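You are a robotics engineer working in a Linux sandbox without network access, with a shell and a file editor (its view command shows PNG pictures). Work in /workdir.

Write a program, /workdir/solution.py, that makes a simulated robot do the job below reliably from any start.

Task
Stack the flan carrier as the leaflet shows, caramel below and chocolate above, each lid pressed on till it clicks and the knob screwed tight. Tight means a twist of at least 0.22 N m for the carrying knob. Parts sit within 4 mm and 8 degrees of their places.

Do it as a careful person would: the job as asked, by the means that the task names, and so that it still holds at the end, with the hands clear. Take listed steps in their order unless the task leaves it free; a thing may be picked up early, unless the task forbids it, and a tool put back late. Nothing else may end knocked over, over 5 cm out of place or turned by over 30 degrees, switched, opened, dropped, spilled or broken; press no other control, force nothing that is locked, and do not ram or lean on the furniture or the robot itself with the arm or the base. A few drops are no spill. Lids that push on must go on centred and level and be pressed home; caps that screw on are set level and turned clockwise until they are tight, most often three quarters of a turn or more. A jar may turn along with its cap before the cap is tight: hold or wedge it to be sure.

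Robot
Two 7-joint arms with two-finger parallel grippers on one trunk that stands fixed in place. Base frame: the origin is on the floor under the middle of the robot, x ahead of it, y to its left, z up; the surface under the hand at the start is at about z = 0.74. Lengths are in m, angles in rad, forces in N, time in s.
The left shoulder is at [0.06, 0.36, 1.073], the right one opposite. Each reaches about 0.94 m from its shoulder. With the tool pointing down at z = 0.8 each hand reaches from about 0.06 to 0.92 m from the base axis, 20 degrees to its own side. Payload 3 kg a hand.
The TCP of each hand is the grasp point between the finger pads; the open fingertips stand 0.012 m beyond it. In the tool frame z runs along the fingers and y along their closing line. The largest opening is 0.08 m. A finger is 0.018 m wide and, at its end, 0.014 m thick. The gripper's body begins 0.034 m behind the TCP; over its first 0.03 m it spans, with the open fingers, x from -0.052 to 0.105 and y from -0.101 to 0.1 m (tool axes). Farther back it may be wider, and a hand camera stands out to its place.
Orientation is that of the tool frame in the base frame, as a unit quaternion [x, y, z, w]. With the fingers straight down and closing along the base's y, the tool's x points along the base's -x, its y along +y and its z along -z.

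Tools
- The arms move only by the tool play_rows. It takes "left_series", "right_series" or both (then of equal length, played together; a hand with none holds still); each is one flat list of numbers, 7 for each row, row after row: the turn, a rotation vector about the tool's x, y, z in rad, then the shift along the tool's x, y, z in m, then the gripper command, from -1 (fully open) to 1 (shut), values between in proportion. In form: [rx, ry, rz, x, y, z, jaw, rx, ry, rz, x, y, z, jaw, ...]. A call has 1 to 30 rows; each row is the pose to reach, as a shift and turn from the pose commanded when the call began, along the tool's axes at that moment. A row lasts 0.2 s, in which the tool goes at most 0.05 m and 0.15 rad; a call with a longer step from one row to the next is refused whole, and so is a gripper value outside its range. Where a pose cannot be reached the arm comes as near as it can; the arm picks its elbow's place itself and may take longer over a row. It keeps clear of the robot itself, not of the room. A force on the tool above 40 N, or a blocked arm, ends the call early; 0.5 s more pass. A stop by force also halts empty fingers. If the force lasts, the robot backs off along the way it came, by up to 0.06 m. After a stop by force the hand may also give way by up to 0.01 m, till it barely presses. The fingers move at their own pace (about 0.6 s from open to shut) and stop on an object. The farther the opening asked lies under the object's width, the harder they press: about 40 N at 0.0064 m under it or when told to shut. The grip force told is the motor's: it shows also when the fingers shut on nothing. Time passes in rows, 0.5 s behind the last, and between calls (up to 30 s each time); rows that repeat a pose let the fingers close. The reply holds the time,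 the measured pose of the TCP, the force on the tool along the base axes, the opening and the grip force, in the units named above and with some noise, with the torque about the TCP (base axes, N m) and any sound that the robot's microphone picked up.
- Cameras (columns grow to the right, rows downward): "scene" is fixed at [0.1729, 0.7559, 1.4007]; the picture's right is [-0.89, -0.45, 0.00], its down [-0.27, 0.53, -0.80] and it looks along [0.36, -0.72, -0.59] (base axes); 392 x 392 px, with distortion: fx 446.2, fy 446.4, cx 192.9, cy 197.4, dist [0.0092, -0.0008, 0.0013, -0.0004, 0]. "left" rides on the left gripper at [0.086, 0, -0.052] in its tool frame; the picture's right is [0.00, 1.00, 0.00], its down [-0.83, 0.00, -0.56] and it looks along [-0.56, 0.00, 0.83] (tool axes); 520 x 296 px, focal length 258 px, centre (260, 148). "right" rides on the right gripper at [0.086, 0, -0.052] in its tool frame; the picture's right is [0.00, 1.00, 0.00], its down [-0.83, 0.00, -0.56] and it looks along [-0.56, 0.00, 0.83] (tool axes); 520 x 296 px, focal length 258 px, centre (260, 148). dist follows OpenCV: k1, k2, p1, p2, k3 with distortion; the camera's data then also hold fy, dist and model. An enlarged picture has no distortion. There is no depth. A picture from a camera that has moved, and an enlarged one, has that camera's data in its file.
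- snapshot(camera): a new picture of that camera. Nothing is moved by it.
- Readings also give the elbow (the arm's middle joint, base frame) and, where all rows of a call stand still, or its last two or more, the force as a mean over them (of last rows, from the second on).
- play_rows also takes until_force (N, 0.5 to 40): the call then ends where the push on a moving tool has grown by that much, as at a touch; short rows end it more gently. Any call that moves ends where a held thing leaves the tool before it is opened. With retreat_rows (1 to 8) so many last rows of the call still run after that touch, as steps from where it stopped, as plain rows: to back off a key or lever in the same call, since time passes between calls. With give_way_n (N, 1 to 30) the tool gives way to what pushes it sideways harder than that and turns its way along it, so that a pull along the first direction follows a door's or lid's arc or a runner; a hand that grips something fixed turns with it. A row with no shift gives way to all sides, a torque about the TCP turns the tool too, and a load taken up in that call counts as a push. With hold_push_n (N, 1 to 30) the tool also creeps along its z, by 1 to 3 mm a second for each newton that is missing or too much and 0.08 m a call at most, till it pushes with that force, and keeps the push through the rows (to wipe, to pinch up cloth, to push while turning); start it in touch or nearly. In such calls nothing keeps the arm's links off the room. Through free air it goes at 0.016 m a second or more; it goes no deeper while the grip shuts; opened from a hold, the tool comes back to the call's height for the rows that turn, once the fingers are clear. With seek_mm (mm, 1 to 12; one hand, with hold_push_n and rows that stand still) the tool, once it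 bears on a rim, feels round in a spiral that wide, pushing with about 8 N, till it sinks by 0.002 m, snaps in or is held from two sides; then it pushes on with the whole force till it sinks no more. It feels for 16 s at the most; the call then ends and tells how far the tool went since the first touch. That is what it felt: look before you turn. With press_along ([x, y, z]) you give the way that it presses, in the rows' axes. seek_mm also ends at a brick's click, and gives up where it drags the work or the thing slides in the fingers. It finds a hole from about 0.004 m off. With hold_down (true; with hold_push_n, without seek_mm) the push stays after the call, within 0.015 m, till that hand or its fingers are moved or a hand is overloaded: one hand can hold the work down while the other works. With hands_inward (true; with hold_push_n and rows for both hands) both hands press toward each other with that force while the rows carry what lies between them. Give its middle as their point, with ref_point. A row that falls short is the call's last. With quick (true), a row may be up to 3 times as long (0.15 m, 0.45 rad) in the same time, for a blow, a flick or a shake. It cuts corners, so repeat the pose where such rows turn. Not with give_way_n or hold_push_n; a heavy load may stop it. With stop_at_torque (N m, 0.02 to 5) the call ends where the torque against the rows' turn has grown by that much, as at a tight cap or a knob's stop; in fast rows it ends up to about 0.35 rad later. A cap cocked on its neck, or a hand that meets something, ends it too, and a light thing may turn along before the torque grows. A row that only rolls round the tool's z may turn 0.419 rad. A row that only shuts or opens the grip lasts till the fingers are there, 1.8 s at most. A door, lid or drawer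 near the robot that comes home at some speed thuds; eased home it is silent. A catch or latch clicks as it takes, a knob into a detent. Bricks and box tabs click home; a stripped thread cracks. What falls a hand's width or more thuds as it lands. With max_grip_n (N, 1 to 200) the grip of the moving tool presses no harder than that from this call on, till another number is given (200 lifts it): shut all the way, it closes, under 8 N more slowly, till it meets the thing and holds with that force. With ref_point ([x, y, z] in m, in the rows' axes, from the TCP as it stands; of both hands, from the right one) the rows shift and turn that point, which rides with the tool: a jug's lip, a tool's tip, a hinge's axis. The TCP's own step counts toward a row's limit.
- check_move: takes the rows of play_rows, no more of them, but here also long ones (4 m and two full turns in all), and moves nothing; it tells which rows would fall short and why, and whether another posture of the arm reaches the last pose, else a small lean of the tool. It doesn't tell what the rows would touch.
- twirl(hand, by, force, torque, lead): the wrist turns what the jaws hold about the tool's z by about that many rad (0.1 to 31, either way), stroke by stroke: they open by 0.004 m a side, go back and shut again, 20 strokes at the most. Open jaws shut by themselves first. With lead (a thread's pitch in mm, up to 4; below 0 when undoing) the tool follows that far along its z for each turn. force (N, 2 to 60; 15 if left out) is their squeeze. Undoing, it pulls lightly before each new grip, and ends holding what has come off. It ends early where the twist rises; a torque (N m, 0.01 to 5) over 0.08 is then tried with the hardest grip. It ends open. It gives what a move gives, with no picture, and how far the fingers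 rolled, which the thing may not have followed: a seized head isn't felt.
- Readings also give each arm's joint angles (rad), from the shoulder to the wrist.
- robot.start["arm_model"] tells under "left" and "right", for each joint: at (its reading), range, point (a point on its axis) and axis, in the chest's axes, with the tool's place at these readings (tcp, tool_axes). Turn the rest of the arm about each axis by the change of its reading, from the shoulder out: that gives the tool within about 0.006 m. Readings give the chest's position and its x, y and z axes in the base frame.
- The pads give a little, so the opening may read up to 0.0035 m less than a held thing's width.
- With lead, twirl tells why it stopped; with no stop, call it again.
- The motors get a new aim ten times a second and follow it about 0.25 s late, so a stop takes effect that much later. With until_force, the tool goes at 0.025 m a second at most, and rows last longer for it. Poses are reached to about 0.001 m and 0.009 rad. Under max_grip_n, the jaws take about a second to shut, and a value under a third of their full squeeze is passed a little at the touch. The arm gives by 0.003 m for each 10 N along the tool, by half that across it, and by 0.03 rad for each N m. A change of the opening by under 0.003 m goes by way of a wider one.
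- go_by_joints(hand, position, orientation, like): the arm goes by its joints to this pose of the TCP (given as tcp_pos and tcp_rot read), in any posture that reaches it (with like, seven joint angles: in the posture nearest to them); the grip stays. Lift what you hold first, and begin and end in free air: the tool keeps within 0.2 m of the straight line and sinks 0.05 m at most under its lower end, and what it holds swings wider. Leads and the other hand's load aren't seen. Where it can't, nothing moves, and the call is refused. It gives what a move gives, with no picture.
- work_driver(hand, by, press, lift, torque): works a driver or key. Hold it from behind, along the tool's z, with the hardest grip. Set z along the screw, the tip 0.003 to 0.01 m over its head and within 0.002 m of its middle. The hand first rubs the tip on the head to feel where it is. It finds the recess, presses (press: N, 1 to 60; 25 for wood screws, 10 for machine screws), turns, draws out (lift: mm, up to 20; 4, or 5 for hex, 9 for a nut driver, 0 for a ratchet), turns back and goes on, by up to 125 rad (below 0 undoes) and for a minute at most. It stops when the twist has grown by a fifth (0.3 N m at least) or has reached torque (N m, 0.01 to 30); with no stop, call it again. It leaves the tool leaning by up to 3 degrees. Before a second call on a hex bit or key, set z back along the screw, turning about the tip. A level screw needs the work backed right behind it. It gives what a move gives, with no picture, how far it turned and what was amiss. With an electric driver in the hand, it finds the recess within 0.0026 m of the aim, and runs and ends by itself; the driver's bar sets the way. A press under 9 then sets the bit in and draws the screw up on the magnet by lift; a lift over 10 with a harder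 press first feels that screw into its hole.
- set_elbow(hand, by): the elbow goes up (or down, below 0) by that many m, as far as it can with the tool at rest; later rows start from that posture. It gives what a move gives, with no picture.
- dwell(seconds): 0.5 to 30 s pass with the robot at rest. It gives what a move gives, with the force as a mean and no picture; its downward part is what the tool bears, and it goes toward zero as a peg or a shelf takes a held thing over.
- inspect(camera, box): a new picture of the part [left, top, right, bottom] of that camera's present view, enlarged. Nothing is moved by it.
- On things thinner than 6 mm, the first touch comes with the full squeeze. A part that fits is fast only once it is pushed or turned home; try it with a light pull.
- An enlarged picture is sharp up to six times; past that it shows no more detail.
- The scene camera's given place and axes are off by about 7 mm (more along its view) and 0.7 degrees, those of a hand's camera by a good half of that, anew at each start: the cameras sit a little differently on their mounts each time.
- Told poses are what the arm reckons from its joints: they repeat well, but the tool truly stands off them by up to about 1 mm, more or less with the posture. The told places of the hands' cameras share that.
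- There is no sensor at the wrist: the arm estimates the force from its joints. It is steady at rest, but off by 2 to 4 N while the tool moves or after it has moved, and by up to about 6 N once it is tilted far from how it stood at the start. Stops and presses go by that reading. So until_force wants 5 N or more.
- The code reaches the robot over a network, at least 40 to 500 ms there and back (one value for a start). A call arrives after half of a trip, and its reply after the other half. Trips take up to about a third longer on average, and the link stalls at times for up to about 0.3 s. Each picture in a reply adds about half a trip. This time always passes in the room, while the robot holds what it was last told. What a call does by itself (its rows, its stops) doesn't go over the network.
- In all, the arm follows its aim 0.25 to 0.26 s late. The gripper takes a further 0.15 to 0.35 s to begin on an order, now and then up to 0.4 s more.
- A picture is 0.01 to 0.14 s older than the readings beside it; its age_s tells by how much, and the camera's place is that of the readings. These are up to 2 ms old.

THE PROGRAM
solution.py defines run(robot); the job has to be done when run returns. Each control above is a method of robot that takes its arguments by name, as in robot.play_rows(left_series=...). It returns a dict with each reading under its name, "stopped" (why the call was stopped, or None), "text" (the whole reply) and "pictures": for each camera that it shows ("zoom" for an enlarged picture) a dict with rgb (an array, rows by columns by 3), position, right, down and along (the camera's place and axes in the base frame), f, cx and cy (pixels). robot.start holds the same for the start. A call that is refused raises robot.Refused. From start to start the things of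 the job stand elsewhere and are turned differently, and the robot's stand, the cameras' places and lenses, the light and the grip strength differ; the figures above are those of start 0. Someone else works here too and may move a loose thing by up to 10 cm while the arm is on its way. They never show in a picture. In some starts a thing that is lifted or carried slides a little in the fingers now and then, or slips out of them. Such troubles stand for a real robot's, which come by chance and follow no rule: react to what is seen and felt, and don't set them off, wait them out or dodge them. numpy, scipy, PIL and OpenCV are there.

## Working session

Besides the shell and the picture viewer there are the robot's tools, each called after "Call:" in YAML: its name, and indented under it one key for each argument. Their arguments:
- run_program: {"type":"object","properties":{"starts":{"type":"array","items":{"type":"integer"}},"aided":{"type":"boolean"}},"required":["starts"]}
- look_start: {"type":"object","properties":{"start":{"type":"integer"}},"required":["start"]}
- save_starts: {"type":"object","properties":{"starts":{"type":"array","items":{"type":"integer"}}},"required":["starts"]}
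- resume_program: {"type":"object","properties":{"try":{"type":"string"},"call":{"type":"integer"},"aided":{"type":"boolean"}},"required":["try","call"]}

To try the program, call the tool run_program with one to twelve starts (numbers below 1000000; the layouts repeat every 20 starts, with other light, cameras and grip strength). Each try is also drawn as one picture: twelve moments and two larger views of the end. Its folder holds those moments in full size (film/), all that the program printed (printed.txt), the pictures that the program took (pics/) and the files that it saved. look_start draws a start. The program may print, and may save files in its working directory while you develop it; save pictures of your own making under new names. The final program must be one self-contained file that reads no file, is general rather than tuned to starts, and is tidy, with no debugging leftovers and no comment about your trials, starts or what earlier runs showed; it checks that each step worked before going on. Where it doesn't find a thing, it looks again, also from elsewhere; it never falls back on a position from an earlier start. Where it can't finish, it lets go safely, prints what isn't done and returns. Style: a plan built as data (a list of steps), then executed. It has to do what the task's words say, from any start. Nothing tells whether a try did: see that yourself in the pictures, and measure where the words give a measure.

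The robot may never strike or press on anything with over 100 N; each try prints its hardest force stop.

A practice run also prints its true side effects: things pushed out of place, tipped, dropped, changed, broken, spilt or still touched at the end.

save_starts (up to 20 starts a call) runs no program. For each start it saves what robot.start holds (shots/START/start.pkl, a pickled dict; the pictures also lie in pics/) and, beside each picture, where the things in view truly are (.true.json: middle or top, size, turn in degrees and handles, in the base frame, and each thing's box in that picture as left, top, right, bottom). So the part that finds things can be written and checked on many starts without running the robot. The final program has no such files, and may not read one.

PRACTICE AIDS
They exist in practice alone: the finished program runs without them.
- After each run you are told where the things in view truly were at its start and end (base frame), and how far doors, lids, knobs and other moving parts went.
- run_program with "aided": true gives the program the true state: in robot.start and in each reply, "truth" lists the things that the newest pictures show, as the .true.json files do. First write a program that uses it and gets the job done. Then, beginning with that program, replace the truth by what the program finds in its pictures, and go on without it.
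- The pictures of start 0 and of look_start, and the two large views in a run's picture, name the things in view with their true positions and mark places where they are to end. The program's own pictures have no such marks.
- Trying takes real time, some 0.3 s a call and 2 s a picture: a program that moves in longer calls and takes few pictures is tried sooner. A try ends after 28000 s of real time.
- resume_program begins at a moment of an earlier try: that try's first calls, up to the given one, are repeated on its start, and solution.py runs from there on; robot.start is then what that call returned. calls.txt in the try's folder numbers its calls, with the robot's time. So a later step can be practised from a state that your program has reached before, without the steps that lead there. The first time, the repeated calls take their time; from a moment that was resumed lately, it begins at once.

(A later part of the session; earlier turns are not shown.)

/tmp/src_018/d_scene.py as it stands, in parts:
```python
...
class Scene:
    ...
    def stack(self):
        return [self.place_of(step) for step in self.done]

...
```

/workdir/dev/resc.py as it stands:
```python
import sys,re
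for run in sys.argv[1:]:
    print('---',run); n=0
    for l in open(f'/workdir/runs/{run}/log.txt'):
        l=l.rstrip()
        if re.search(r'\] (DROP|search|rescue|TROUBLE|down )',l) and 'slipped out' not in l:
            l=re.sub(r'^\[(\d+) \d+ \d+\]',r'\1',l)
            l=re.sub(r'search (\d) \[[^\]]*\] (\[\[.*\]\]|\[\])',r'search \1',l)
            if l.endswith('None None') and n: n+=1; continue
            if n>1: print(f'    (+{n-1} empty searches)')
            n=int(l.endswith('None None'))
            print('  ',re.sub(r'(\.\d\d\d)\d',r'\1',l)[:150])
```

Call:
run_program:
  starts: [20,21,22,24,27,28,34,37,39,43,45,53]
  aided: true

```text
start 20: the program ran to its end; ended at 1331 s after 604 calls; force stops 1, the hardest at 40 N; side effects: none; picture: runs/029_start20/film.png
truly, at the start (base frame, m): flan carrier base middle [0.59, 0.08, 0.808], turned -90.0 degrees; short spacer middle [0.532, -0.251, 0.75], turned 169.0 degrees; cup rack middle [0.468, 0.312, 0.751], turned -1.0 degrees; caramel flan cup middle [0.38, 0.074, 0.76], turned -141.0 degrees; caramel flan cup middle [0.596, -0.1, 0.76], turned 7.0 degrees; caramel flan cup middle [0.605, 0.239, 0.76], turned -79.0 degrees; long spacer middle [0.537, -0.115, 0.76], turned 93.0 degrees; cup rack middle [0.686, 0.356, 0.751], turned 2.0 degrees; chocolate flan cup middle [0.455, 0.169, 0.76], turned 131.0 degrees; chocolate flan cup middle [0.467, 0.058, 0.76], turned -107.0 degrees; chocolate flan cup middle [0.707, 0.21, 0.76], turned -54.0 degrees; thick washer middle [0.39, -0.144, 0.744], turned 24.0 degrees; flan lid middle [0.725, -0.2, 0.751], turned -14.0 degrees; flan lid middle [0.427, -0.05, 0.751], turned -79.0 degrees; flan lid middle [0.389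, -0.227, 0.751], turned 164.0 degrees; flan lid middle [0.495, -0.192, 0.751], turned -89.0 degrees
truly, at the end (base frame, m): flan carrier base middle [0.59, 0.079, 0.808], turned -90.0 degrees; short spacer middle [0.59, 0.078, 0.758], turned -143.0 degrees; cup rack middle [0.589, 0.067, 0.779], turned -2.0 degrees; caramel flan cup middle [0.587, 0.032, 0.772], turned -108.0 degrees; caramel flan cup middle [0.55, 0.104, 0.772], turned 165.0 degrees; long spacer middle [0.59, 0.078, 0.81], turned 176.0 degrees; cup rack middle [0.601, 0.082, 0.841], turned 107.0 degrees; chocolate flan cup middle [0.636, 0.091, 0.834], turned 108.0 degrees; chocolate flan cup middle [0.578, 0.032, 0.834], turned -65.0 degrees; chocolate flan cup middle [0.556, 0.112, 0.834], turned -86.0 degrees; thick washer middle [0.59, 0.079, 0.856], turned 2.0 degrees; flan lid middle [0.587, 0.032, 0.797], turned -47.0 degrees; flan lid middle [0.55, 0.104, 0.797], turned -110.0 degrees; flan lid middle [0.631, 0.102, 0.797], turned 39.0 degrees; flan lid middle [0.636, 0.091, 0.859], turned -114.0 degrees; flan lid middle [0.556, 0.112, 0.859], turned -86.0 degrees
seat caramel cup: the caramel cup slipped out of the fingers
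thread long spacer: the long spacer slipped out of the fingers
thread rack: the rack slipped out of the fingers
seat chocolate cup: the chocolate cup slipped out of the fingers
start knob: the knob slipped out of the fingers

start 21: the program ran to its end; ended at 2111 s after 738 calls; force stops 1, the hardest at 40 N; side effects: none; picture: runs/029_start21/film.png
truly, at the start (base frame, m): flan carrier base middle [0.566, 0.119, 0.808], turned -85.0 degrees; short spacer middle [0.489, -0.199, 0.75], turned -136.0 degrees; cup rack middle [0.481, 0.402, 0.751], turned -82.0 degrees; caramel flan cup middle [0.412, 0.278, 0.76], turned -84.0 degrees; caramel flan cup middle [0.712, 0.009, 0.76], turned -28.0 degrees; caramel flan cup middle [0.636, 0.262, 0.76], turned 56.0 degrees; long spacer middle [0.417, -0.144, 0.76], turned 125.0 degrees; cup rack middle [0.69, 0.449, 0.751], turned 165.0 degrees; chocolate flan cup middle [0.542, 0.263, 0.76], turned -74.0 degrees; chocolate flan cup middle [0.528, -0.013, 0.76], turned 178.0 degrees; chocolate flan cup middle [0.716, 0.269, 0.76], turned -89.0 degrees; thick washer middle [0.409, -0.202, 0.744], turned 177.0 degrees; flan lid middle [0.685, -0.096, 0.751], turned -91.0 degrees; flan lid middle [0.396, -0.006, 0.751], turned -65.0 degrees; flan lid middle [0.606, -0.197, 0.751], turned -81.0 degrees; flan lid middle [0.623, -0.017, 0.751], turned -94.0 degrees
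truly, at the end (base frame, m): flan carrier base middle [0.57, 0.125, 0.808], turned -85.0 degrees; short spacer middle [0.57, 0.125, 0.758], turned -78.0 degrees; cup rack middle [0.558, 0.122, 0.779], turned -76.0 degrees; caramel flan cup middle [0.582, 0.172, 0.772], turned -43.0 degrees; caramel flan cup middle [0.604, 0.091, 0.772], turned -6.0 degrees; long spacer middle [0.572, 0.07, 0.757], turned 47.0 degrees; cup rack middle [0.69, 0.449, 0.751], turned 165.0 degrees; chocolate flan cup middle [0.542, 0.263, 0.76], turned -74.0 degrees; chocolate flan cup middle [0.528, -0.013, 0.76], turned 178.0 degrees; chocolate flan cup middle [0.716, 0.269, 0.76], turned -89.0 degrees; thick washer middle [0.409, -0.202, 0.744], turned 177.0 degrees; flan lid middle [0.604, 0.091, 0.797], turned -128.0 degrees; flan lid middle [0.582, 0.172, 0.797], turned 21.0 degrees; flan lid middle [0.524, 0.113, 0.797], turned -21.0 degrees; flan lid middle [0.623, -0.017, 0.751], turned -94.0 degrees; flan lid middle [0.753, -0.189, 0.751], turned 119.0 degrees
seat caramel cup: the caramel cup slipped out of the fingers
seat caramel cup: the caramel cup slipped out of the fingers
thread long spacer: the long spacer slipped out of the fingers
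thread long spacer: no long spacer was found that a hand can get at
thread long spacer: no long spacer was found that a hand can get at
thread long spacer: no hand can get at the fallen long spacer
thread long spacer: no hand can get at the fallen long spacer
TIME UP

start 22: the program ran to its end; ended at 2104 s after 781 calls; force stops 1, the hardest at 40 N; side effects: none; picture: runs/029_start22/film.png
truly, at the start (base frame, m): flan carrier base middle [0.64, 0.18, 0.808], turned -90.0 degrees; short spacer middle [0.523, -0.087, 0.75], turned -93.0 degrees; cup rack middle [0.518, 0.466, 0.751], turned -55.0 degrees; caramel flan cup middle [0.459, 0.32, 0.76], turned -96.0 degrees; caramel flan cup middle [0.68, -0.112, 0.76], turned 136.0 degrees; caramel flan cup middle [0.745, 0.317, 0.76], turned -89.0 degrees; long spacer middle [0.509, -0.15, 0.76], turned 108.0 degrees; cup rack middle [0.768, 0.495, 0.751], turned -105.0 degrees; chocolate flan cup middle [0.624, 0.321, 0.76], turned -90.0 degrees; chocolate flan cup middle [0.534, 0.045, 0.76], turned -102.0 degrees; chocolate flan cup middle [0.769, 0.175, 0.76], turned -109.0 degrees; thick washer middle [0.595, -0.118, 0.744], turned -146.0 degrees; flan lid middle [0.752, 0.008, 0.751], turned -120.0 degrees; flan lid middle [0.491, 0.229, 0.751], turned -11.0 degrees; flan lid middle [0.647, 0.008, 0.751], turned 167.0 degrees; flan lid middle [0.499, 0.135, 0.751], turned -25.0 degrees
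truly, at the end (base frame, m): flan carrier base middle [0.641, 0.193, 0.808], turned -91.0 degrees; short spacer middle [0.641, 0.193, 0.758], turned -83.0 degrees; cup rack middle [0.641, 0.205, 0.779], turned 179.0 degrees; caramel flan cup middle [0.681, 0.169, 0.772], turned 18.0 degrees; caramel flan cup middle [0.6, 0.17, 0.772], turned 172.0 degrees; caramel flan cup middle [0.641, 0.241, 0.772], turned 173.0 degrees; long spacer middle [0.592, 0.007, 0.749], turned 21.0 degrees; cup rack middle [0.768, 0.495, 0.751], turned -105.0 degrees; chocolate flan cup middle [0.624, 0.321, 0.76], turned -90.0 degrees; chocolate flan cup middle [0.534, 0.046, 0.76], turned -102.0 degrees; chocolate flan cup middle [0.769, 0.175, 0.76], turned -109.0 degrees; thick washer middle [0.595, -0.118, 0.744], turned -146.0 degrees; flan lid middle [0.6, 0.17, 0.797], turned 64.0 degrees; flan lid middle [0.681, 0.169, 0.797], turned 119.0 degrees; flan lid middle [0.641, 0.241, 0.797], turned -125.0 degrees; flan lid middle [0.499, 0.135, 0.751], turned -25.0 degrees
thread short spacer: the short spacer slipped out of the fingers
press yellow lid: the yellow lid slipped out of the fingers
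thread long spacer: the long spacer slipped out of the fingers
thread long spacer: the fallen long spacer could not be stood up
thread long spacer: no long spacer could be gripped
TIME UP

start 24: the program ran to its end; ended at 1282 s after 591 calls; force stops 0; side effects: none; picture: runs/029_start24/film.png
truly, at the start (base frame, m): flan carrier base middle [0.703, 0.031, 0.808], turned -103.0 degrees; short spacer middle [0.443, -0.018, 0.75], turned 88.0 degrees; cup rack middle [0.492, 0.3, 0.751], turned 119.0 degrees; caramel flan cup middle [0.402, 0.059, 0.76], turned -124.0 degrees; caramel flan cup middle [0.661, 0.203, 0.76], turned -84.0 degrees; caramel flan cup middle [0.543, 0.025, 0.76], turned -98.0 degrees; long spacer middle [0.55, -0.056, 0.76], turned -139.0 degrees; cup rack middle [0.727, 0.338, 0.751], turned -1.0 degrees; chocolate flan cup middle [0.542, 0.147, 0.76], turned 136.0 degrees; chocolate flan cup middle [0.52, -0.297, 0.76], turned -42.0 degrees; chocolate flan cup middle [0.746, 0.171, 0.76], turned -92.0 degrees; thick washer middle [0.443, -0.212, 0.744], turned -158.0 degrees; flan lid middle [0.735, -0.243, 0.751], turned -178.0 degrees; flan lid middle [0.473, -0.124, 0.751], turned -112.0 degrees; flan lid middle [0.568, -0.137, 0.751], turned -105.0 degrees; flan lid middle [0.435, -0.314, 0.751], turned -94.0 degrees
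truly, at the end (base frame, m): flan carrier base middle [0.703, 0.03, 0.808], turned -103.0 degrees; cup rack middle [0.708, 0.042, 0.779], turned 156.0 degrees; long spacer middle [0.703, 0.031, 0.81], turned -160.0 degrees; cup rack middle [0.7, 0.019, 0.841], turned -12.0 degrees; chocolate flan cup middle [0.748, 0.045, 0.834], turned 113.0 degrees; chocolate flan cup middle [0.694, -0.016, 0.834], turned -8.0 degrees; thick washer middle [0.703, 0.03, 0.856], turned -168.0 degrees; flan lid middle [0.73, -0.008, 0.798], turned 158.0 degrees; flan lid middle [0.655, 0.025, 0.797], turned -108.0 degrees; flan lid middle [0.723, 0.075, 0.797], turned -26.0 degrees; flan lid middle [0.748, 0.045, 0.859], turned -47.0 degrees; flan lid middle [0.666, 0.062, 0.859], turned -48.0 degrees; flan lid middle [0.694, -0.016, 0.859], turned -117.0 degrees; oil cruet middle [0.57, -0.5, 0.788], turned -90.0 degrees; cup divider middle [0.615, 0.477, 0.794], turned -90.0 degrees; cruet cap middle [0.49, -0.5, 0.75], turned -90.0 degrees
thread short spacer: the short spacer slipped out of the fingers
thread rack: the rack slipped out of the fingers
seat chocolate cup: the chocolate cup slipped out of the fingers
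start knob: the knob slipped out of the fingers

start 27: the program ran to its end; ended at 2127 s after 668 calls; force stops 0; side effects: fl handle on the floor; picture: runs/029_start27/film.png
truly, at the start (base frame, m): flan carrier base middle [0.54, 0.121, 0.808], turned -84.0 degrees; short spacer middle [0.424, 0.205, 0.75], turned 90.0 degrees; cup rack middle [0.406, 0.407, 0.751], turned 4.0 degrees; caramel flan cup middle [0.377, 0.265, 0.76], turned -178.0 degrees; caramel flan cup middle [0.536, -0.119, 0.76], turned 69.0 degrees; caramel flan cup middle [0.546, 0.34, 0.76], turned 157.0 degrees; long spacer middle [0.344, -0.136, 0.76], turned -130.0 degrees; cup rack middle [0.693, 0.404, 0.751], turned -5.0 degrees; chocolate flan cup middle [0.457, 0.266, 0.76], turned -90.0 degrees; chocolate flan cup middle [0.333, -0.205, 0.76], turned -133.0 degrees; chocolate flan cup middle [0.641, 0.261, 0.76], turned -27.0 degrees; thick washer middle [0.392, 0.098, 0.744], turned -54.0 degrees; flan lid middle [0.673, -0.049, 0.751], turned -112.0 degrees; flan lid middle [0.36, 0.18, 0.751], turned 170.0 degrees; flan lid middle [0.367, -0.002, 0.751], turned 29.0 degrees; flan lid middle [0.436, -0.166, 0.751], turned -55.0 degrees
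truly, at the end (base frame, m): flan carrier base middle [0.542, 0.113, 0.808], turned -84.0 degrees; short spacer middle [0.542, 0.114, 0.758], turned 34.0 degrees; cup rack middle [0.549, 0.123, 0.779], turned 142.0 degrees; caramel flan cup middle [0.495, 0.12, 0.772], turned 32.0 degrees; caramel flan cup middle [0.572, 0.15, 0.772], turned 65.0 degrees; caramel flan cup middle [0.56, 0.069, 0.772], turned -144.0 degrees; long spacer middle [0.542, 0.114, 0.81], turned -180.0 degrees; cup rack middle [0.549, 0.104, 0.841], turned 34.0 degrees; chocolate flan cup middle [0.564, 0.156, 0.834], turned -89.0 degrees; chocolate flan cup middle [0.568, 0.074, 0.834], turned -26.0 degrees; chocolate flan cup middle [0.494, 0.109, 0.834], turned -144.0 degrees; thick washer middle [0.542, 0.113, 0.856], turned -69.0 degrees; flan lid middle [0.572, 0.15, 0.797], turned -91.0 degrees; flan lid middle [0.495, 0.12, 0.798], turned 143.0 degrees; flan lid middle [0.56, 0.069, 0.797], turned -53.0 degrees; flan lid middle [0.564, 0.156, 0.859], turned -55.0 degrees
seat caramel cup: the caramel cup slipped out of the fingers
thread long spacer: the long spacer slipped out of the fingers
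start knob: the knob slipped out of the fingers
start knob: no knob was found that a hand can get at
start knob: no knob was found that a hand can get at
TIME UP

start 28: the program ran to its end; ended at 1153 s after 507 calls; force stops 0; side effects: none; picture: runs/029_start28/film.png
truly, at the start (base frame, m): flan carrier base middle [0.54, 0.13, 0.808], turned -90.0 degrees; short spacer middle [0.327, 0.019, 0.75], turned 74.0 degrees; cup rack middle [0.394, 0.4, 0.751], turned 83.0 degrees; caramel flan cup middle [0.605, 0.306, 0.76], turned 174.0 degrees; caramel flan cup middle [0.517, -0.011, 0.76], turned -153.0 degrees; caramel flan cup middle [0.68, 0.313, 0.76], turned 2.0 degrees; long spacer middle [0.431, -0.203, 0.76], turned -156.0 degrees; cup rack middle [0.59, 0.443, 0.751], turned 95.0 degrees; chocolate flan cup middle [0.4, 0.172, 0.76], turned -28.0 degrees; chocolate flan cup middle [0.391, 0.268, 0.76], turned -148.0 degrees; chocolate flan cup middle [0.665, 0.175, 0.76], turned -168.0 degrees; thick washer middle [0.377, -0.149, 0.744], turned -45.0 degrees; flan lid middle [0.506, -0.106, 0.751], turned -12.0 degrees; flan lid middle [0.611, -0.102, 0.751], turned 103.0 degrees; flan lid middle [0.541, -0.2, 0.751], turned -37.0 degrees; flan lid middle [0.822, -0.143, 0.751], turned 179.0 degrees
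truly, at the end (base frame, m): flan carrier base middle [0.539, 0.128, 0.808], turned -90.0 degrees; short spacer middle [0.539, 0.128, 0.758], turned 141.0 degrees; cup rack middle [0.548, 0.12, 0.779], turned 50.0 degrees; caramel flan cup middle [0.548, 0.174, 0.772], turned -60.0 degrees; caramel flan cup middle [0.495, 0.112, 0.772], turned -129.0 degrees; caramel flan cup middle [0.575, 0.096, 0.772], turned -5.0 degrees; long spacer middle [0.539, 0.128, 0.81], turned -98.0 degrees; cup rack middle [0.546, 0.118, 0.841], turned 37.0 degrees; chocolate flan cup middle [0.568, 0.091, 0.834], turned 13.0 degrees; chocolate flan cup middle [0.559, 0.172, 0.834], turned -171.0 degrees; chocolate flan cup middle [0.491, 0.123, 0.834], turned 11.0 degrees; thick washer middle [0.539, 0.128, 0.856], turned -57.0 degrees; flan lid middle [0.548, 0.174, 0.797], turned 21.0 degrees; flan lid middle [0.575, 0.096, 0.797], turned 51.0 degrees; flan lid middle [0.495, 0.112, 0.797], turned 24.0 degrees; flan lid middle [0.491, 0.123, 0.859], turned -140.0 degrees
thread short spacer: the short spacer slipped out of the fingers
press red lid: the red lid slipped out of the fingers
start knob: the knob slid in the fingers

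start 34: the program ran to its end; ended at 1458 s after 651 calls; force stops 0; side effects: none; picture: runs/029_start34/film.png
truly, at the start (base frame, m): flan carrier base middle [0.64, 0.23, 0.808], turned -90.0 degrees; short spacer middle [0.589, -0.142, 0.75], turned -69.0 degrees; cup rack middle [0.526, 0.52, 0.751], turned -66.0 degrees; caramel flan cup middle [0.514, 0.245, 0.76], turned 178.0 degrees; caramel flan cup middle [0.821, -0.076, 0.76], turned 37.0 degrees; caramel flan cup middle [0.679, 0.36, 0.76], turned -91.0 degrees; long spacer middle [0.54, 0.022, 0.76], turned -173.0 degrees; cup rack middle [0.85, 0.563, 0.751], turned -15.0 degrees; chocolate flan cup middle [0.438, 0.328, 0.76], turned 153.0 degrees; chocolate flan cup middle [0.768, 0.258, 0.76], turned 38.0 degrees; chocolate flan cup middle [0.558, 0.354, 0.76], turned -3.0 degrees; thick washer middle [0.494, -0.123, 0.744], turned -118.0 degrees; flan lid middle [0.738, 0.068, 0.751], turned -152.0 degrees; flan lid middle [0.436, 0.193, 0.751], turned 3.0 degrees; flan lid middle [0.575, -0.061, 0.751], turned -32.0 degrees; flan lid middle [0.45, -0.043, 0.751], turned 84.0 degrees
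truly, at the end (base frame, m): flan carrier base middle [0.642, 0.23, 0.808], turned -90.0 degrees; short spacer middle [0.641, 0.231, 0.758], turned -37.0 degrees; cup rack middle [0.631, 0.224, 0.779], turned -62.0 degrees; caramel flan cup middle [0.599, 0.207, 0.772], turned 51.0 degrees; caramel flan cup middle [0.644, 0.278, 0.772], turned 27.0 degrees; long spacer middle [0.642, 0.23, 0.81], turned -144.0 degrees; cup rack middle [0.633, 0.222, 0.841], turned -48.0 degrees; chocolate flan cup middle [0.689, 0.216, 0.834], turned 130.0 degrees; chocolate flan cup middle [0.632, 0.277, 0.834], turned 115.0 degrees; chocolate flan cup middle [0.607, 0.198, 0.834], turned 131.0 degrees; thick washer middle [0.641, 0.23, 0.856], turned -74.0 degrees; flan lid middle [0.682, 0.205, 0.797], turned -150.0 degrees; flan lid middle [0.644, 0.278, 0.797], turned -11.0 degrees; flan lid middle [0.599, 0.207, 0.797], turned -42.0 degrees; flan lid middle [0.607, 0.198, 0.859], turned 144.0 degrees; flan lid middle [0.632, 0.277, 0.859], turned -76.0 degrees
thread short spacer: the short spacer slipped out of the fingers
seat caramel cup: the caramel cup would not go in
press yellow lid: the yellow lid slipped out of the fingers
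seat chocolate cup: the chocolate cup slipped out of the fingers
start knob: the knob slipped out of the fingers

start 37: the program ran to its end; ended at 1204 s after 579 calls; force stops 0; side effects: none; picture: runs/029_start37/film.png
truly, at the start (base frame, m): flan carrier base middle [0.64, 0.13, 0.808], turned -90.0 degrees; short spacer middle [0.683, -0.054, 0.75], turned -117.0 degrees; cup rack middle [0.507, 0.418, 0.751], turned -102.0 degrees; caramel flan cup middle [0.458, 0.25, 0.76], turned 119.0 degrees; caramel flan cup middle [0.46, 0.119, 0.76], turned -63.0 degrees; caramel flan cup middle [0.68, 0.287, 0.76], turned 49.0 degrees; long spacer middle [0.533, 0.052, 0.76], turned 108.0 degrees; cup rack middle [0.737, 0.424, 0.751], turned -92.0 degrees; chocolate flan cup middle [0.572, 0.276, 0.76], turned 74.0 degrees; chocolate flan cup middle [0.616, 0.004, 0.76], turned -99.0 degrees; chocolate flan cup middle [0.764, 0.202, 0.76], turned -170.0 degrees; thick washer middle [0.412, -0.208, 0.744], turned 18.0 degrees; flan lid middle [0.763, -0.084, 0.751], turned -78.0 degrees; flan lid middle [0.462, 0.009, 0.751], turned -86.0 degrees; flan lid middle [0.77, 0.02, 0.751], turned -88.0 degrees; flan lid middle [0.878, -0.138, 0.751], turned 17.0 degrees
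truly, at the end (base frame, m): flan carrier base middle [0.643, 0.123, 0.808], turned -90.0 degrees; cup rack middle [0.631, 0.127, 0.779], turned -109.0 degrees; caramel flan cup middle [0.678, 0.155, 0.772], turned 84.0 degrees; caramel flan cup middle [0.598, 0.138, 0.772], turned -124.0 degrees; caramel flan cup middle [0.652, 0.076, 0.772], turned -72.0 degrees; long spacer middle [0.643, 0.123, 0.81], turned 96.0 degrees; cup rack middle [0.636, 0.133, 0.841], turned -149.0 degrees; chocolate flan cup middle [0.69, 0.123, 0.834], turned 100.0 degrees; chocolate flan cup middle [0.619, 0.08, 0.834], turned 179.0 degrees; chocolate flan cup middle [0.618, 0.162, 0.834], turned -171.0 degrees; flan lid middle [0.598, 0.138, 0.797], turned -104.0 degrees; flan lid middle [0.678, 0.155, 0.797], turned -103.0 degrees; flan lid middle [0.652, 0.076, 0.797], turned 60.0 degrees; flan lid middle [0.619, 0.08, 0.859], turned 45.0 degrees; flan lid middle [0.618, 0.162, 0.859], turned -1.0 degrees; flan lid middle [0.69, 0.123, 0.859], turned 33.0 degrees
thread short spacer: the short spacer slipped out of the fingers
seat chocolate cup: the chocolate cup slipped out of the fingers
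press red lid: the red lid slipped out of the fingers
start knob: the knob slid in the fingers

start 39: the program ran to its end; ended at 2101 s after 761 calls; force stops 1, the hardest at 40 N; side effects: none; picture: runs/029_start39/film.png
truly, at the start (base frame, m): flan carrier base middle [0.586, 0.098, 0.808], turned -88.0 degrees; short spacer middle [0.391, -0.198, 0.75], turned 38.0 degrees; cup rack middle [0.473, 0.345, 0.751], turned -90.0 degrees; caramel flan cup middle [0.432, 0.222, 0.76], turned 64.0 degrees; caramel flan cup middle [0.695, -0.082, 0.76], turned -148.0 degrees; caramel flan cup middle [0.721, 0.121, 0.76], turned -141.0 degrees; long spacer middle [0.598, -0.281, 0.76], turned -168.0 degrees; cup rack middle [0.633, 0.409, 0.751], turned 175.0 degrees; chocolate flan cup middle [0.572, 0.227, 0.76], turned -170.0 degrees; chocolate flan cup middle [0.495, -0.085, 0.76], turned -92.0 degrees; chocolate flan cup middle [0.704, 0.233, 0.76], turned 106.0 degrees; thick washer middle [0.391, -0.254, 0.744], turned 114.0 degrees; flan lid middle [0.421, 0.059, 0.751], turned -116.0 degrees; flan lid middle [0.4, -0.088, 0.751], turned -102.0 degrees; flan lid middle [0.477, -0.222, 0.751], turned -139.0 degrees; flan lid middle [0.589, -0.142, 0.751], turned -174.0 degrees
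truly, at the end (base frame, m): flan carrier base middle [0.588, 0.084, 0.808], turned -89.0 degrees; short spacer middle [0.588, 0.085, 0.758], turned -38.0 degrees; cup rack middle [0.598, 0.092, 0.779], turned 127.0 degrees; caramel flan cup middle [0.544, 0.102, 0.772], turned 74.0 degrees; caramel flan cup middle [0.625, 0.114, 0.772], turned 169.0 degrees; long spacer middle [0.588, 0.085, 0.81], turned -53.0 degrees; cup rack middle [0.598, 0.092, 0.841], turned 125.0 degrees; chocolate flan cup middle [0.545, 0.104, 0.834], turned 174.0 degrees; chocolate flan cup middle [0.628, 0.114, 0.834], turned 142.0 degrees; chocolate flan cup middle [0.593, 0.036, 0.834], turned 8.0 degrees; thick washer middle [0.588, 0.085, 0.856], turned 150.0 degrees; flan lid middle [0.625, 0.114, 0.798], turned -105.0 degrees; flan lid middle [0.594, 0.037, 0.797], turned -152.0 degrees; flan lid middle [0.544, 0.102, 0.797], turned -161.0 degrees; flan lid middle [0.628, 0.113, 0.86], turned 173.0 degrees; flan lid middle [0.593, 0.036, 0.859], turned 150.0 degrees
thread short spacer: the short spacer slipped out of the fingers
seat caramel cup: the caramel cup slipped out of the fingers
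press red lid: the red lid slipped out of the fingers
start knob: the knob slipped out of the fingers
start knob: no hand can get at the fallen knob
start knob: no hand can get at the fallen knob
start knob: no hand can get at the fallen knob
TIME UP

start 43: the program ran to its end; ended at 1518 s after 641 calls; force stops 0; side effects: none; picture: runs/029_start43/film.png
truly, at the start (base frame, m): flan carrier base middle [0.595, 0.18, 0.808], turned -89.0 degrees; short spacer middle [0.389, 0.248, 0.75], turned 6.0 degrees; cup rack middle [0.444, 0.463, 0.751], turned 67.0 degrees; caramel flan cup middle [0.437, 0.312, 0.76], turned 8.0 degrees; caramel flan cup middle [0.61, 0.034, 0.76], turned -55.0 degrees; caramel flan cup middle [0.643, 0.321, 0.76], turned -119.0 degrees; long spacer middle [0.662, -0.06, 0.76], turned -116.0 degrees; cup rack middle [0.645, 0.478, 0.751], turned -55.0 degrees; chocolate flan cup middle [0.513, 0.321, 0.76], turned -87.0 degrees; chocolate flan cup middle [0.456, 0.158, 0.76], turned -128.0 degrees; chocolate flan cup middle [0.724, 0.271, 0.76], turned 90.0 degrees; thick washer middle [0.602, -0.055, 0.744], turned 22.0 degrees; flan lid middle [0.503, -0.148, 0.751], turned 96.0 degrees; flan lid middle [0.397, -0.061, 0.751], turned -20.0 degrees; flan lid middle [0.804, -0.131, 0.751], turned 26.0 degrees; flan lid middle [0.491, -0.064, 0.751], turned 9.0 degrees
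truly, at the end (base frame, m): flan carrier base middle [0.593, 0.18, 0.808], turned -89.0 degrees; short spacer middle [0.593, 0.18, 0.758], turned -55.0 degrees; cup rack middle [0.598, 0.169, 0.779], turned 27.0 degrees; long spacer middle [0.593, 0.18, 0.81], turned -39.0 degrees; cup rack middle [0.581, 0.178, 0.841], turned -83.0 degrees; chocolate flan cup middle [0.611, 0.223, 0.834], turned -72.0 degrees; chocolate flan cup middle [0.545, 0.175, 0.834], turned -120.0 degrees; chocolate flan cup middle [0.621, 0.141, 0.834], turned 97.0 degrees; thick washer middle [0.593, 0.18, 0.856], turned 39.0 degrees; flan lid middle [0.546, 0.183, 0.797], turned 14.0 degrees; flan lid middle [0.619, 0.219, 0.797], turned 27.0 degrees; flan lid middle [0.615, 0.138, 0.797], turned -21.0 degrees; flan lid middle [0.545, 0.175, 0.859], turned 67.0 degrees; flan lid middle [0.621, 0.141, 0.859], turned -123.0 degrees; flan lid middle [0.611, 0.223, 0.859], turned -95.0 degrees; carrying knob middle [0.593, 0.18, 0.894], turned -2.0 degrees
thread short spacer: the short spacer slipped out of the fingers
press red lid: the red lid slipped out of the fingers
start knob: the knob slipped out of the fingers

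start 45: the program ran to its end; ended at 2101 s after 816 calls; force stops 0; side effects: fl lid2 is still touched; picture: runs/029_start45/film.png
truly, at the start (base frame, m): flan carrier base middle [0.599, 0.071, 0.808], turned -96.0 degrees; short spacer middle [0.442, -0.226, 0.75], turned 109.0 degrees; cup rack middle [0.532, 0.368, 0.751], turned -99.0 degrees; caramel flan cup middle [0.52, 0.239, 0.76], turned -1.0 degrees; caramel flan cup middle [0.774, 0.016, 0.76], turned 84.0 degrees; caramel flan cup middle [0.469, 0.072, 0.76], turned 170.0 degrees; long spacer middle [0.611, -0.063, 0.76], turned -28.0 degrees; cup rack middle [0.736, 0.386, 0.751], turned 9.0 degrees; chocolate flan cup middle [0.644, 0.216, 0.76], turned 99.0 degrees; chocolate flan cup middle [0.526, -0.21, 0.76], turned -5.0 degrees; chocolate flan cup middle [0.773, 0.206, 0.76], turned -113.0 degrees; thick washer middle [0.543, -0.047, 0.744], turned -179.0 degrees; flan lid middle [0.781, -0.071, 0.751], turned -86.0 degrees; flan lid middle [0.456, -0.08, 0.751], turned 115.0 degrees; flan lid middle [0.647, -0.24, 0.751], turned 41.0 degrees; flan lid middle [0.547, -0.128, 0.751], turned -7.0 degrees
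truly, at the end (base frame, m): flan carrier base middle [0.598, 0.072, 0.808], turned -96.0 degrees; short spacer middle [0.598, 0.073, 0.758], turned 69.0 degrees; cup rack middle [0.594, 0.083, 0.779], turned -162.0 degrees; caramel flan cup middle [0.645, 0.061, 0.772], turned -158.0 degrees; caramel flan cup middle [0.565, 0.036, 0.772], turned -55.0 degrees; caramel flan cup middle [0.541, 0.332, 0.76], turned -165.0 degrees; long spacer middle [0.634, -0.048, 0.749], turned -66.0 degrees; cup rack middle [0.736, 0.386, 0.751], turned 9.0 degrees; chocolate flan cup middle [0.644, 0.216, 0.76], turned 99.0 degrees; chocolate flan cup middle [0.526, -0.21, 0.76], turned -5.0 degrees; chocolate flan cup middle [0.773, 0.206, 0.76], turned -113.0 degrees; thick washer middle [0.544, -0.047, 0.744], turned -179.0 degrees; flan lid middle [0.645, 0.061, 0.797], turned 108.0 degrees; flan lid middle [0.541, 0.332, 0.785], turned 133.0 degrees; flan lid middle [0.512, 0.191, 0.787], turned 128.0 degrees; flan lid middle [0.547, -0.126, 0.751], turned -7.0 degrees
thread short spacer: the short spacer slipped out of the fingers
press yellow lid: the yellow lid slipped out of the fingers
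press yellow lid: the fallen yellow lid could not be stood up
press yellow lid: the yellow lid is not at its place
press yellow lid: the fallen yellow lid could not be stood up
press yellow lid: the fallen yellow lid could not be stood up
TIME UP

start 53: the program ran to its end; ended at 1391 s after 577 calls; force stops 1, the hardest at 40 N; side effects: none; picture: runs/029_start53/film.png
truly, at the start (base frame, m): flan carrier base middle [0.59, 0.08, 0.808], turned -90.0 degrees; short spacer middle [0.512, -0.224, 0.75], turned 73.0 degrees; cup rack middle [0.499, 0.398, 0.751], turned 3.0 degrees; caramel flan cup middle [0.432, 0.213, 0.76], turned 144.0 degrees; caramel flan cup middle [0.436, -0.099, 0.76], turned -59.0 degrees; caramel flan cup middle [0.608, 0.253, 0.76], turned -83.0 degrees; long spacer middle [0.592, -0.028, 0.76], turned 74.0 degrees; cup rack middle [0.739, 0.389, 0.751], turned -81.0 degrees; chocolate flan cup middle [0.529, 0.207, 0.76], turned -96.0 degrees; chocolate flan cup middle [0.443, 0.097, 0.76], turned 71.0 degrees; chocolate flan cup middle [0.691, 0.213, 0.76], turned -58.0 degrees; thick washer middle [0.453, -0.214, 0.744], turned -175.0 degrees; flan lid middle [0.63, -0.14, 0.751], turned -131.0 degrees; flan lid middle [0.447, 0.013, 0.751], turned -95.0 degrees; flan lid middle [0.572, -0.273, 0.751], turned -84.0 degrees; flan lid middle [0.725, 0.041, 0.751], turned 102.0 degrees
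truly, at the end (base frame, m): flan carrier base middle [0.591, 0.082, 0.808], turned -90.0 degrees; cup rack middle [0.592, 0.07, 0.779], turned 9.0 degrees; caramel flan cup middle [0.627, 0.111, 0.772], turned 128.0 degrees; caramel flan cup middle [0.546, 0.098, 0.772], turned -78.0 degrees; long spacer middle [0.591, 0.081, 0.81], turned 91.0 degrees; cup rack middle [0.579, 0.082, 0.841], turned -96.0 degrees; chocolate flan cup middle [0.544, 0.086, 0.834], turned -178.0 degrees; chocolate flan cup middle [0.62, 0.12, 0.834], turned -177.0 degrees; chocolate flan cup middle [0.61, 0.038, 0.834], turned 69.0 degrees; thick washer middle [0.591, 0.081, 0.856], turned -165.0 degrees; flan lid middle [0.546, 0.098, 0.797], turned 127.0 degrees; flan lid middle [0.627, 0.111, 0.797], turned 169.0 degrees; flan lid middle [0.599, 0.035, 0.797], turned -98.0 degrees; flan lid middle [0.61, 0.038, 0.859], turned 42.0 degrees; flan lid middle [0.544, 0.086, 0.859], turned -78.0 degrees; flan lid middle [0.62, 0.12, 0.859], turned -23.0 degrees
press yellow lid: the yellow lid slipped out of the fingers
thread long spacer: the long spacer slipped out of the fingers
start knob: the knob slipped out of the fingers
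```

```bash
cd /workdir
python dev/resc.py 029_start22 029_start39 029_start21 | cut -c1-150 | head -90; grep -h "leant\|force on the tool\|blocked (" runs/029_*/log.txt | cut -c1-200 | head
```

```text
--- 029_start22
   60 search 4 [0.524, -0.085, 0.74] short spacer@0.535,-0.093,0.749 s1.00 T(12.9,-6.9,9.6) 79
   60 rescue right [0.527, -0.089, 0.753] [-27.0, 0.0, 79.0] -0.005 0.0
   64 rescue grip [0.527, -0.089, 0.754] 0.018
   71 down short spacer@0.461,0.054 s100.00
   83 search 4 [0.461, 0.054, 0.75] short spacer@0.443,0.078,0.750 s1.00 T(7.3,-7.3,14.1)tilt90 89
   83 rescue left [0.437, 0.086, 0.756] [-55.0, -20.0, 69.0] 0.010 0.0
   87 rescue grip [0.437, 0.086, 0.756] 0.018
   94 down short spacer@0.751,0.112 s100.00
   102 search 3 [0.751, 0.112, 0.75] short spacer@0.747,0.107,0.749 s1.00 T(3.3,-8.8,13.6)tilt90 88
   102 rescue left [0.744, 0.116, 0.753] [-75.0, 0.0, 88.0] 0.001 0.0
   106 rescue grip [0.744, 0.116, 0.754] 0.018
   112 down short spacer@0.715,0.092 s100.00
   123 search 4 [0.715, 0.092, 0.75] None None
   132 DROP travel 8 19 short spacer
   158 search 4 [0.674, 0.136, 0.922] short spacer@0.681,0.128,0.748 s1.00 T(1.1,1.4,0.8) 0
   158 rescue left [0.681, 0.128, 0.768] [-200.0, -10.0, -10.0] 0.009 0.01
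   162 rescue grip [0.681, 0.128, 0.768] 0.018
   168 down short spacer@0.673,0.435 s100.00
   180 search 4 [0.673, 0.435, 0.75] None None
   296 DROP travel 4 15 yellow lid
   310 search 4 [0.700, 0.063, 0.916] None None
   358 DROP travel 6 17 long spacer
   373 search 4 [0.566, -0.001, 0.934] long spacer@0.576,0.151,0.749 s1.00 84
   373 rescue left [0.595, 0.154, 0.756] [-169.0, 28.0, 112.0] -0.011 0.0
   381 rescue grip [0.594, 0.153, 0.806] 0.040
   395 search 4 [0.595, 0.154, 0.751] None None
   414 search 4 [0.546, -0.049, 0.74] long spacer@0.541,-0.128,0.754 s1.00 81
   414 rescue right [0.561, -0.128, 0.757] [181.0, -20.0, 61.0] -0.009 0.0
   419 rescue grip [0.562, -0.127, 0.778] 0.040
   431 search 4 [0.561, -0.128, 0.757] long spacer@0.538,-0.126,0.749 s1.00 79
   431 rescue left [0.558, -0.128, 0.753] [-185.0, 0.0, 79.0] -0.007 0.0
   437 rescue grip [0.559, -0.129, 0.778] 0.04
   452 search 4 [0.557, -0.128, 0.753] long spacer@0.538,-0.126,0.749 s1.00 78
   452 rescue right [0.558, -0.126, 0.753] [-0.0, 0.0, -78.0] -0.006 0.0
   456 rescue grip [0.559, -0.127, 0.778] 0.040
   467 search 4 [0.557, -0.126, 0.753] long spacer@0.535,-0.122,0.749 s1.00 74
   467 rescue right [0.555, -0.125, 0.754] [171.0, 0.0, 74.0] -0.007 0.0
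   472 rescue grip [0.555, -0.125, 0.778] 0.040
   484 search 4 [0.554, -0.125, 0.754] long spacer@0.534,-0.123,0.752 s1.00 79
   484 rescue left [0.554, -0.125, 0.756] [-187.0, -10.0, 69.0] -0.009 0.0
   490 rescue grip [0.555, -0.125, 0.777] 0.04
   503 search 4 [0.553, -0.125, 0.756] long spacer@0.533,-0.121,0.753 s1.00 74
   503 rescue right [0.552, -0.123, 0.758] [217.0, 0.0, 68.0] -0.000 0.68
   508 rescue grip [0.552, -0.124, 0.758] 0.035
   518 down long spacer@0.664,-0.012 s100.00
   531 search 4 [0.664, -0.012, 0.759] long spacer@0.703,0.176,0.748 s1.00 54
   531 rescue left [0.687, 0.173, 0.760] [-47.0, 20.0, 55.0] -0.010 0.7
   538 rescue grip [0.689, 0.172, 0.771] 0.062
   540 TROUBLE the fallen long spacer could not be stood up
   562 search 4 [0.547, -0.049, 0.759] long spacer@0.588,0.134,0.749 s1.00 87
   562 rescue left [0.607, 0.128, 0.756] [-17.0, -20.0, -107.0] -0.011 0.0
   567 rescue grip [0.606, 0.128, 0.781] 0.040
   580 search 4 [0.606, 0.128, 0.750] None None
    (+1 empty searches)
   605 search 4 [0.664, -0.012, 0.759] long spacer@0.586,0.152,0.757 s1.00 82
   605 rescue left [0.605, 0.158, 0.760] [49.0, -20.0, -101.0] -0.009 0.5
   612 rescue grip [0.605, 0.157, 0.805] 0.057
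   625 search 4 [0.604, 0.158, 0.760] None None
    (+3 empty searches)
   668 TROUBLE no long spacer could be gripped
   679 search 4 [0.604, 0.158, 0.760] None None
   693 search 4 [0.547, -0.049, 0.759] long spacer@0.661,0.114,0.749 s1.00 89
   693 rescue left [0.647, 0.128, 0.756] [-45.0, 28.0, 117.0] -0.011 0.0
   705 rescue grip [0.648, 0.128, 0.763] 0.0
   718 search 4 [0.647, 0.128, 0.750] None None
    (+1 empty searches)
   745 search 4 [0.664, -0.012, 0.759] long spacer@0.638,0.136,0.749 s1.00 81
   745 rescue left [0.655, 0.126, 0.756] [-30.0, 28.0, -53.0] -0.011 0.0
   759 rescue grip [0.657, 0.126, 0.763] 0.0
   772 search 4 [0.655, 0.127, 0.752] None None
--- 029_start39
   58 DROP descent 14 25 short spacer
   90 DROP travel 10 17 caramel cup
   124 search 4 [0.611, 0.140, 0.901] None None
    (+1 empty searches)
   183 search 4 [0.68, 0.25, 0.74] caramel cup@0.658,0.212,0.766 s1.00 90
   183 rescue left [0.649, 0.236, 0.766] [-39.0, -10.0, 80.0] 0.006 0.5
   186 rescue grip [0.650, 0.236, 0.767] 0.059
   193 down caramel cup@0.410,0.216 s100.00
   206 search 4 [0.410, 0.216, 0.78] None None
   390 DROP hover 0 10 red lid
   405 search 4 [0.626, 0.121, 0.903] red lid@0.624,0.122,0.849 s1.00 T(-0.8,-0.1,0.2) 1
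   405 rescue left [0.624, 0.123, 0.872] [67.0, 0.0, -1.0] 0.006 0.02
   408 rescue grip [0.624, 0.122, 0.873] 0.014
   414 down red lid@0.662,0.304 s100.00
   425 search 4 [0.662, 0.304, 0.751] None None
   502 DROP travel 11 16 knob
   529 search 4 [0.585, 0.092, 0.902] None None
    (+2 empty searches)
[213 426 641]    ! right [0.6116, 0.0336, 0.8075] ['heard: snap', 'stopped in row 11 (right hand): the force on the tool passed its limit at 40 N (the readings are from after the stop); the commanded 
[321 680 1004]    ! right [0.5468, 0.0812, 0.8055] ['stopped in row 1 (right hand): the force on the tool passed its limit at 40 N (the readings are from after the stop); the commanded pose is now the
[534 1365 2093]    ! left [0.6896, 0.1719, 0.8076] ['stopped in row 18 (left hand): the force on the tool passed its limit at 40 N (the readings are from after the stop); the commanded pose is now the
[754 2091 4148]    ! left [0.5815, 0.1503, 0.8642] ['stopped in row 2 (left hand): the force on the tool passed its limit at 40 N (the readings are from after the stop); the commanded pose is now the 
[199 463 692]    ! right [0.5432, 0.0859, 0.8073] ['heard: snap', 'stopped in row 10 (right hand): the force on the tool passed its limit at 40 N (the readings are from after the stop); the commanded 
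```

```bash
cd /workdir; python dev/resc.py 029_start45 | cut -c1-150 | head -40; python dev/resc.py 029_start20 029_start24 029_start28 029_start34 029_start37 029_start43 029_start53 029_start27| grep -v "rescue grip\| down " | cut -c1-110
```

```text
--- 029_start45
   52 DROP hover 0 6 short spacer
   130 down caramel cup@0.720,-0.008 s100.00
   176 DROP travel 14 18 yellow lid
   193 search 4 [0.630, 0.033, 0.839] yellow lid@0.554,0.064,0.785 s1.00 T(0.4,-0.9,-0.4) 3
   193 rescue left [0.553, 0.064, 0.809] [-31.0, 0.0, 3.0] 0.005 0.02
   196 rescue grip [0.553, 0.064, 0.809] 0.014
   203 down yellow lid@0.535,0.323 s100.00
   214 search 4 [0.535, 0.323, 0.751] yellow lid@0.534,0.325,0.773 s1.00 T(0.0,0.0,-0.6) 2
   214 rescue left [0.533, 0.325, 0.796] [-64.0, 0.0, 2.0] 0.05 0.0
   217 rescue grip [0.533, 0.326, 0.796] 0.015
   224 down yellow lid@0.535,0.324 s100.00
   235 search 4 [0.535, 0.324, 0.751] yellow lid@0.535,0.325,0.773 s1.00 T(-0.1,-0.0,-0.9) 2
   235 rescue left [0.535, 0.325, 0.796] [101.0, 0.0, -2.0] 0.05 0.01
   238 rescue grip [0.536, 0.325, 0.797] 0.015
   245 down yellow lid@0.535,0.322 s100.00
   256 search 4 [0.535, 0.322, 0.751] yellow lid@0.536,0.322,0.773 s1.00 T(0.3,0.3,-0.2) 1
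   256 rescue left [0.536, 0.322, 0.797] [-200.0, 0.0, -1.0] 0.05 0.01
   260 rescue grip [0.536, 0.321, 0.797] 0.015
   267 down yellow lid@0.536,0.324 s100.00
   279 search 4 [0.536, 0.324, 0.751] yellow lid@0.536,0.324,0.773 s1.00 T(0.1,-0.2,-0.5) 1
   279 rescue left [0.535, 0.325, 0.797] [-19.0, 0.0, 1.0] 0.05 0.01
   282 rescue grip [0.535, 0.325, 0.797] 0.015
   289 down yellow lid@0.535,0.324 s100.00
   302 search 4 [0.535, 0.324, 0.751] yellow lid@0.534,0.325,0.773 s1.00 T(0.3,-0.5,-0.4) 1
   302 rescue left [0.534, 0.325, 0.797] [26.0, 0.0, 0.0] 0.05 0.02
   305 rescue grip [0.534, 0.325, 0.797] 0.015
   312 down yellow lid@0.534,0.323 s100.00
   325 search 4 [0.534, 0.323, 0.751] yellow lid@0.534,0.324,0.773 s1.00 T(0.5,0.1,-0.6) 1
   325 rescue left [0.534, 0.324, 0.796] [-154.0, 0.0, -1.0] 0.05 0.0
   329 rescue grip [0.534, 0.323, 0.796] 0.015
   336 down yellow lid@0.536,0.324 s100.00
   336 TROUBLE the fallen yellow lid could not be stood up
   368 TROUBLE the yellow lid is not at its place
   390 search 4 [0.619, 0.117, 0.784] yellow lid@0.586,-0.066,0.764 s1.00 172
   390 rescue right [0.586, -0.066, 0.759] [151.0, 0.0, 174.0] 0.000 0.1
   400 rescue grip [0.586, -0.067, 0.760] 0.058
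   406 down yellow lid@0.522,0.210 s100.00
   421 search 4 [0.522, 0.210, 0.751] yellow lid@0.553,0.185,0.762 s1.00 172
   421 rescue left [0.553, 0.185, 0.758] [-49.0, -20.0, 168.0] 0.010 0.0
--- 029_start20
   147 search 4 [0.597, -0.080, 0.934] None None
   228 DROP hover 0 6 long spacer
   258 search 4 [0.589, 0.076, 0.902] long spacer@0.463,-0.134,0.757 s1.00 83
   258 rescue right [0.483, -0.130, 0.759] [190.0, -10.0, 73.0] 0.003 0.0
   292 search 4 [0.386, -0.028, 0.759] None None
   321 DROP travel 8 16 rack
   345 search 4 [0.615, 0.15, 0.920] None None
   374 DROP travel 2 13 chocolate cup
   390 search 4 [0.457, 0.171, 0.932] None None
   532 DROP travel 6 12 knob
   559 search 4 [0.590, 0.078, 0.919] knob@0.495,-0.091,0.751 s1.00 81
   559 rescue left [0.497, -0.045, 0.758] [-92.0, 0.0, 81.0] 0.004 0.0
   583 search 4 [0.486, -0.066, 0.766] None None
--- 029_start24
   52 DROP travel 8 15 short spacer
   80 search 4 [0.665, 0.022, 0.921] short spacer@0.508,-0.014,0.741 s1.00 T(0.6,-6.2,1.0)tilt180 21
   80 rescue left [0.509, -0.007, 0.764] [-99.0, 28.0, 49.0] -0.0 0.0
   102 search 4 [0.415, -0.033, 0.75] None None
   308 DROP travel 5 21 rack
   322 search 4 [0.723, 0.275, 0.921] None None
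   369 DROP descent 6 17 chocolate cup
   489 DROP travel 10 16 knob
   516 search 4 [0.704, 0.028, 0.920] knob@0.809,-0.045,0.749 s1.00 57
   516 rescue right [0.786, -0.059, 0.767] [150.0, 10.0, -27.0] -0.009 0.72
   546 search 4 [0.592, -0.193, 0.766] knob@0.613,-0.179,0.752 s1.00 83
   546 rescue right [0.572, -0.198, 0.758] [25.0, -20.0, 63.0] 0.017 0.0
   571 search 4 [0.580, -0.203, 0.766] None None
--- 029_start28
   52 DROP travel 2 14 short spacer
   68 search 4 [0.326, 0.018, 0.922] None None
   172 DROP descent 3 10 yellow lid
   222 search 4 [0.610, -0.101, 0.74] yellow lid@0.763,0.112,0.904 s1.00 62
   222 rescue left [0.760, 0.114, 0.905] [-31.0, -28.0, 34.0] 0.01 0.0
   236 search 3 [0.754, 0.117, 0.909] None None
   364 DROP travel 8 17 red lid
   379 search 4 [0.518, 0.053, 0.917] None None
   475 DROP descent 4 13 knob
   486 TROUBLE the knob slid in the fingers
--- 029_start34
   52 DROP travel 9 20 short spacer
   66 search 4 [0.620, 0.074, 0.922] None None
   162 TROUBLE the caramel cup would not go in
   232 DROP hover 0 10 yellow lid
   246 search 4 [0.601, 0.204, 0.841] yellow lid@0.603,0.205,0.788 s1.00 T(1.2,2.5,1.3) 5
   246 rescue left [0.601, 0.204, 0.813] [74.0, 0.0, 4.0] 0.009 0.06
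   266 search 4 [0.713, 0.448, 0.751] None None
   382 DROP travel 6 12 chocolate cup
   414 search 4 [0.641, 0.278, 0.933] chocolate cup@0.552,0.366,0.779 s1.00 180
   414 rescue left [0.552, 0.366, 0.756] [-105.0, -20.0, 160.0] 0.015 0.0
   437 search 4 [0.539, 0.394, 0.78] None None
    (+1 empty searches)
   491 search 4 [0.641, 0.278, 0.973] chocolate cup@0.529,0.442,0.762 s1.00 77
   491 rescue left [0.536, 0.413, 0.768] [103.0, -10.0, 67.0] 0.013 0.0
   513 search 4 [0.529, 0.431, 0.78] None None
    (+1 empty searches)
   638 DROP hover 0 6 knob
--- 029_start37
   53 DROP travel 7 20 short spacer
   70 search 4 [0.666, 0.023, 0.921] None None
   340 search 4 [0.683, 0.168, 0.935] None None
   418 DROP travel 3 16 red lid
   433 search 4 [0.612, -0.112, 0.917] None None
   551 DROP descent 3 13 knob
   562 TROUBLE the knob slid in the fingers
--- 029_start43
   53 DROP travel 17 22 short spacer
   79 search 4 [0.595, 0.178, 0.902] short spacer@0.660,0.236,0.752 s1.00 T(7.1,-6.4,16.6)tilt90 90
   79 rescue left [0.652, 0.242, 0.756] [-38.0, 28.0, 118.0] -0.002 0.0
   101 search 4 [0.716, 0.107, 0.75] short spacer@0.722,0.114,0.749 s1.00 T(6.5,8.0,13.6)tilt90 90
   101 rescue left [0.716, 0.106, 0.756] [-129.0, 28.0, -62.0] 0.006 0.0
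   125 search 4 [0.519, 0.034, 0.75] short spacer@0.527,0.029,0.749 s1.00 T(8.0,-5.9,13.6)tilt90 90
   125 rescue left [0.518, 0.034, 0.755] [-36.0, -10.0, 80.0] 0.015 0.0
   142 search 4 [0.518, 0.034, 0.749] short spacer@0.558,-0.002,0.749 s1.00 T(-6.9,7.3,13.9)tilt90 89
   142 rescue right [0.566, -0.008, 0.756] [-38.0, 28.0, -61.0] -0.006 0.0
   168 search 4 [0.532, 0.031, 0.75] None None
   458 DROP travel 3 16 red lid
   476 search 4 [0.649, -0.105, 0.917] None None
   523 DROP travel 7 13 knob
   549 search 4 [0.593, 0.180, 0.921] None None
    (+3 empty searches)
   598 search 4 [0.68, 0.0, 0.74] knob@0.802,-0.104,0.751 s1.00 81
   598 rescue right [0.784, -0.146, 0.758] [66.0, 0.0, 81.0] 0.005 0.0
   620 search 4 [0.676, -0.109, 0.766] None None
--- 029_start53
   168 DROP travel 7 15 yellow lid
   183 search 4 [0.557, 0.046, 0.917] None None
   234 search 4 [0.594, -0.037, 0.759] long spacer@0.592,-0.026,0.749 s1.00 90
   234 rescue right [0.595, -0.046, 0.755] [98.0, -10.0, 80.0] -0.006 0.0
   259 search 4 [0.657, -0.087, 0.759] None None
   267 DROP travel 7 13 long spacer
   294 search 4 [0.588, 0.082, 0.934] None None
    (+1 empty searches)
   319 search 4 [0.657, -0.087, 0.759] long spacer@0.611,-0.208,0.749 s1.00 89
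   319 rescue left [0.615, -0.188, 0.756] [-100.0, -20.0, 69.0] -0.004 0.0
   345 search 4 [0.497, 0.413, 0.759] long spacer@0.485,0.354,0.749 s1.00 90
   345 rescue left [0.489, 0.373, 0.756] [-100.0, -20.0, 70.0] 0.015 0.0
   367 search 4 [0.498, 0.412, 0.759] None None
   481 DROP descent 4 10 red lid
   562 DROP hover 0 5 knob
--- 029_start27
   87 search 4 [0.447, 0.397, 0.74] None None
   127 DROP travel 12 16 caramel cup
   239 DROP descent 12 25 long spacer
   402 DROP travel 13 17 knob
   431 search 4 [0.541, 0.113, 0.902] None None
    (+9 empty searches)
   536 TROUBLE no knob was found that a hand can get at
   547 search 4 [0.540, 0.113, 0.929] None None
    (+8 empty searches)
   633 TROUBLE no knob was found that a hand can get at
   644 search 4 [0.540, 0.113, 0.929] None None
```

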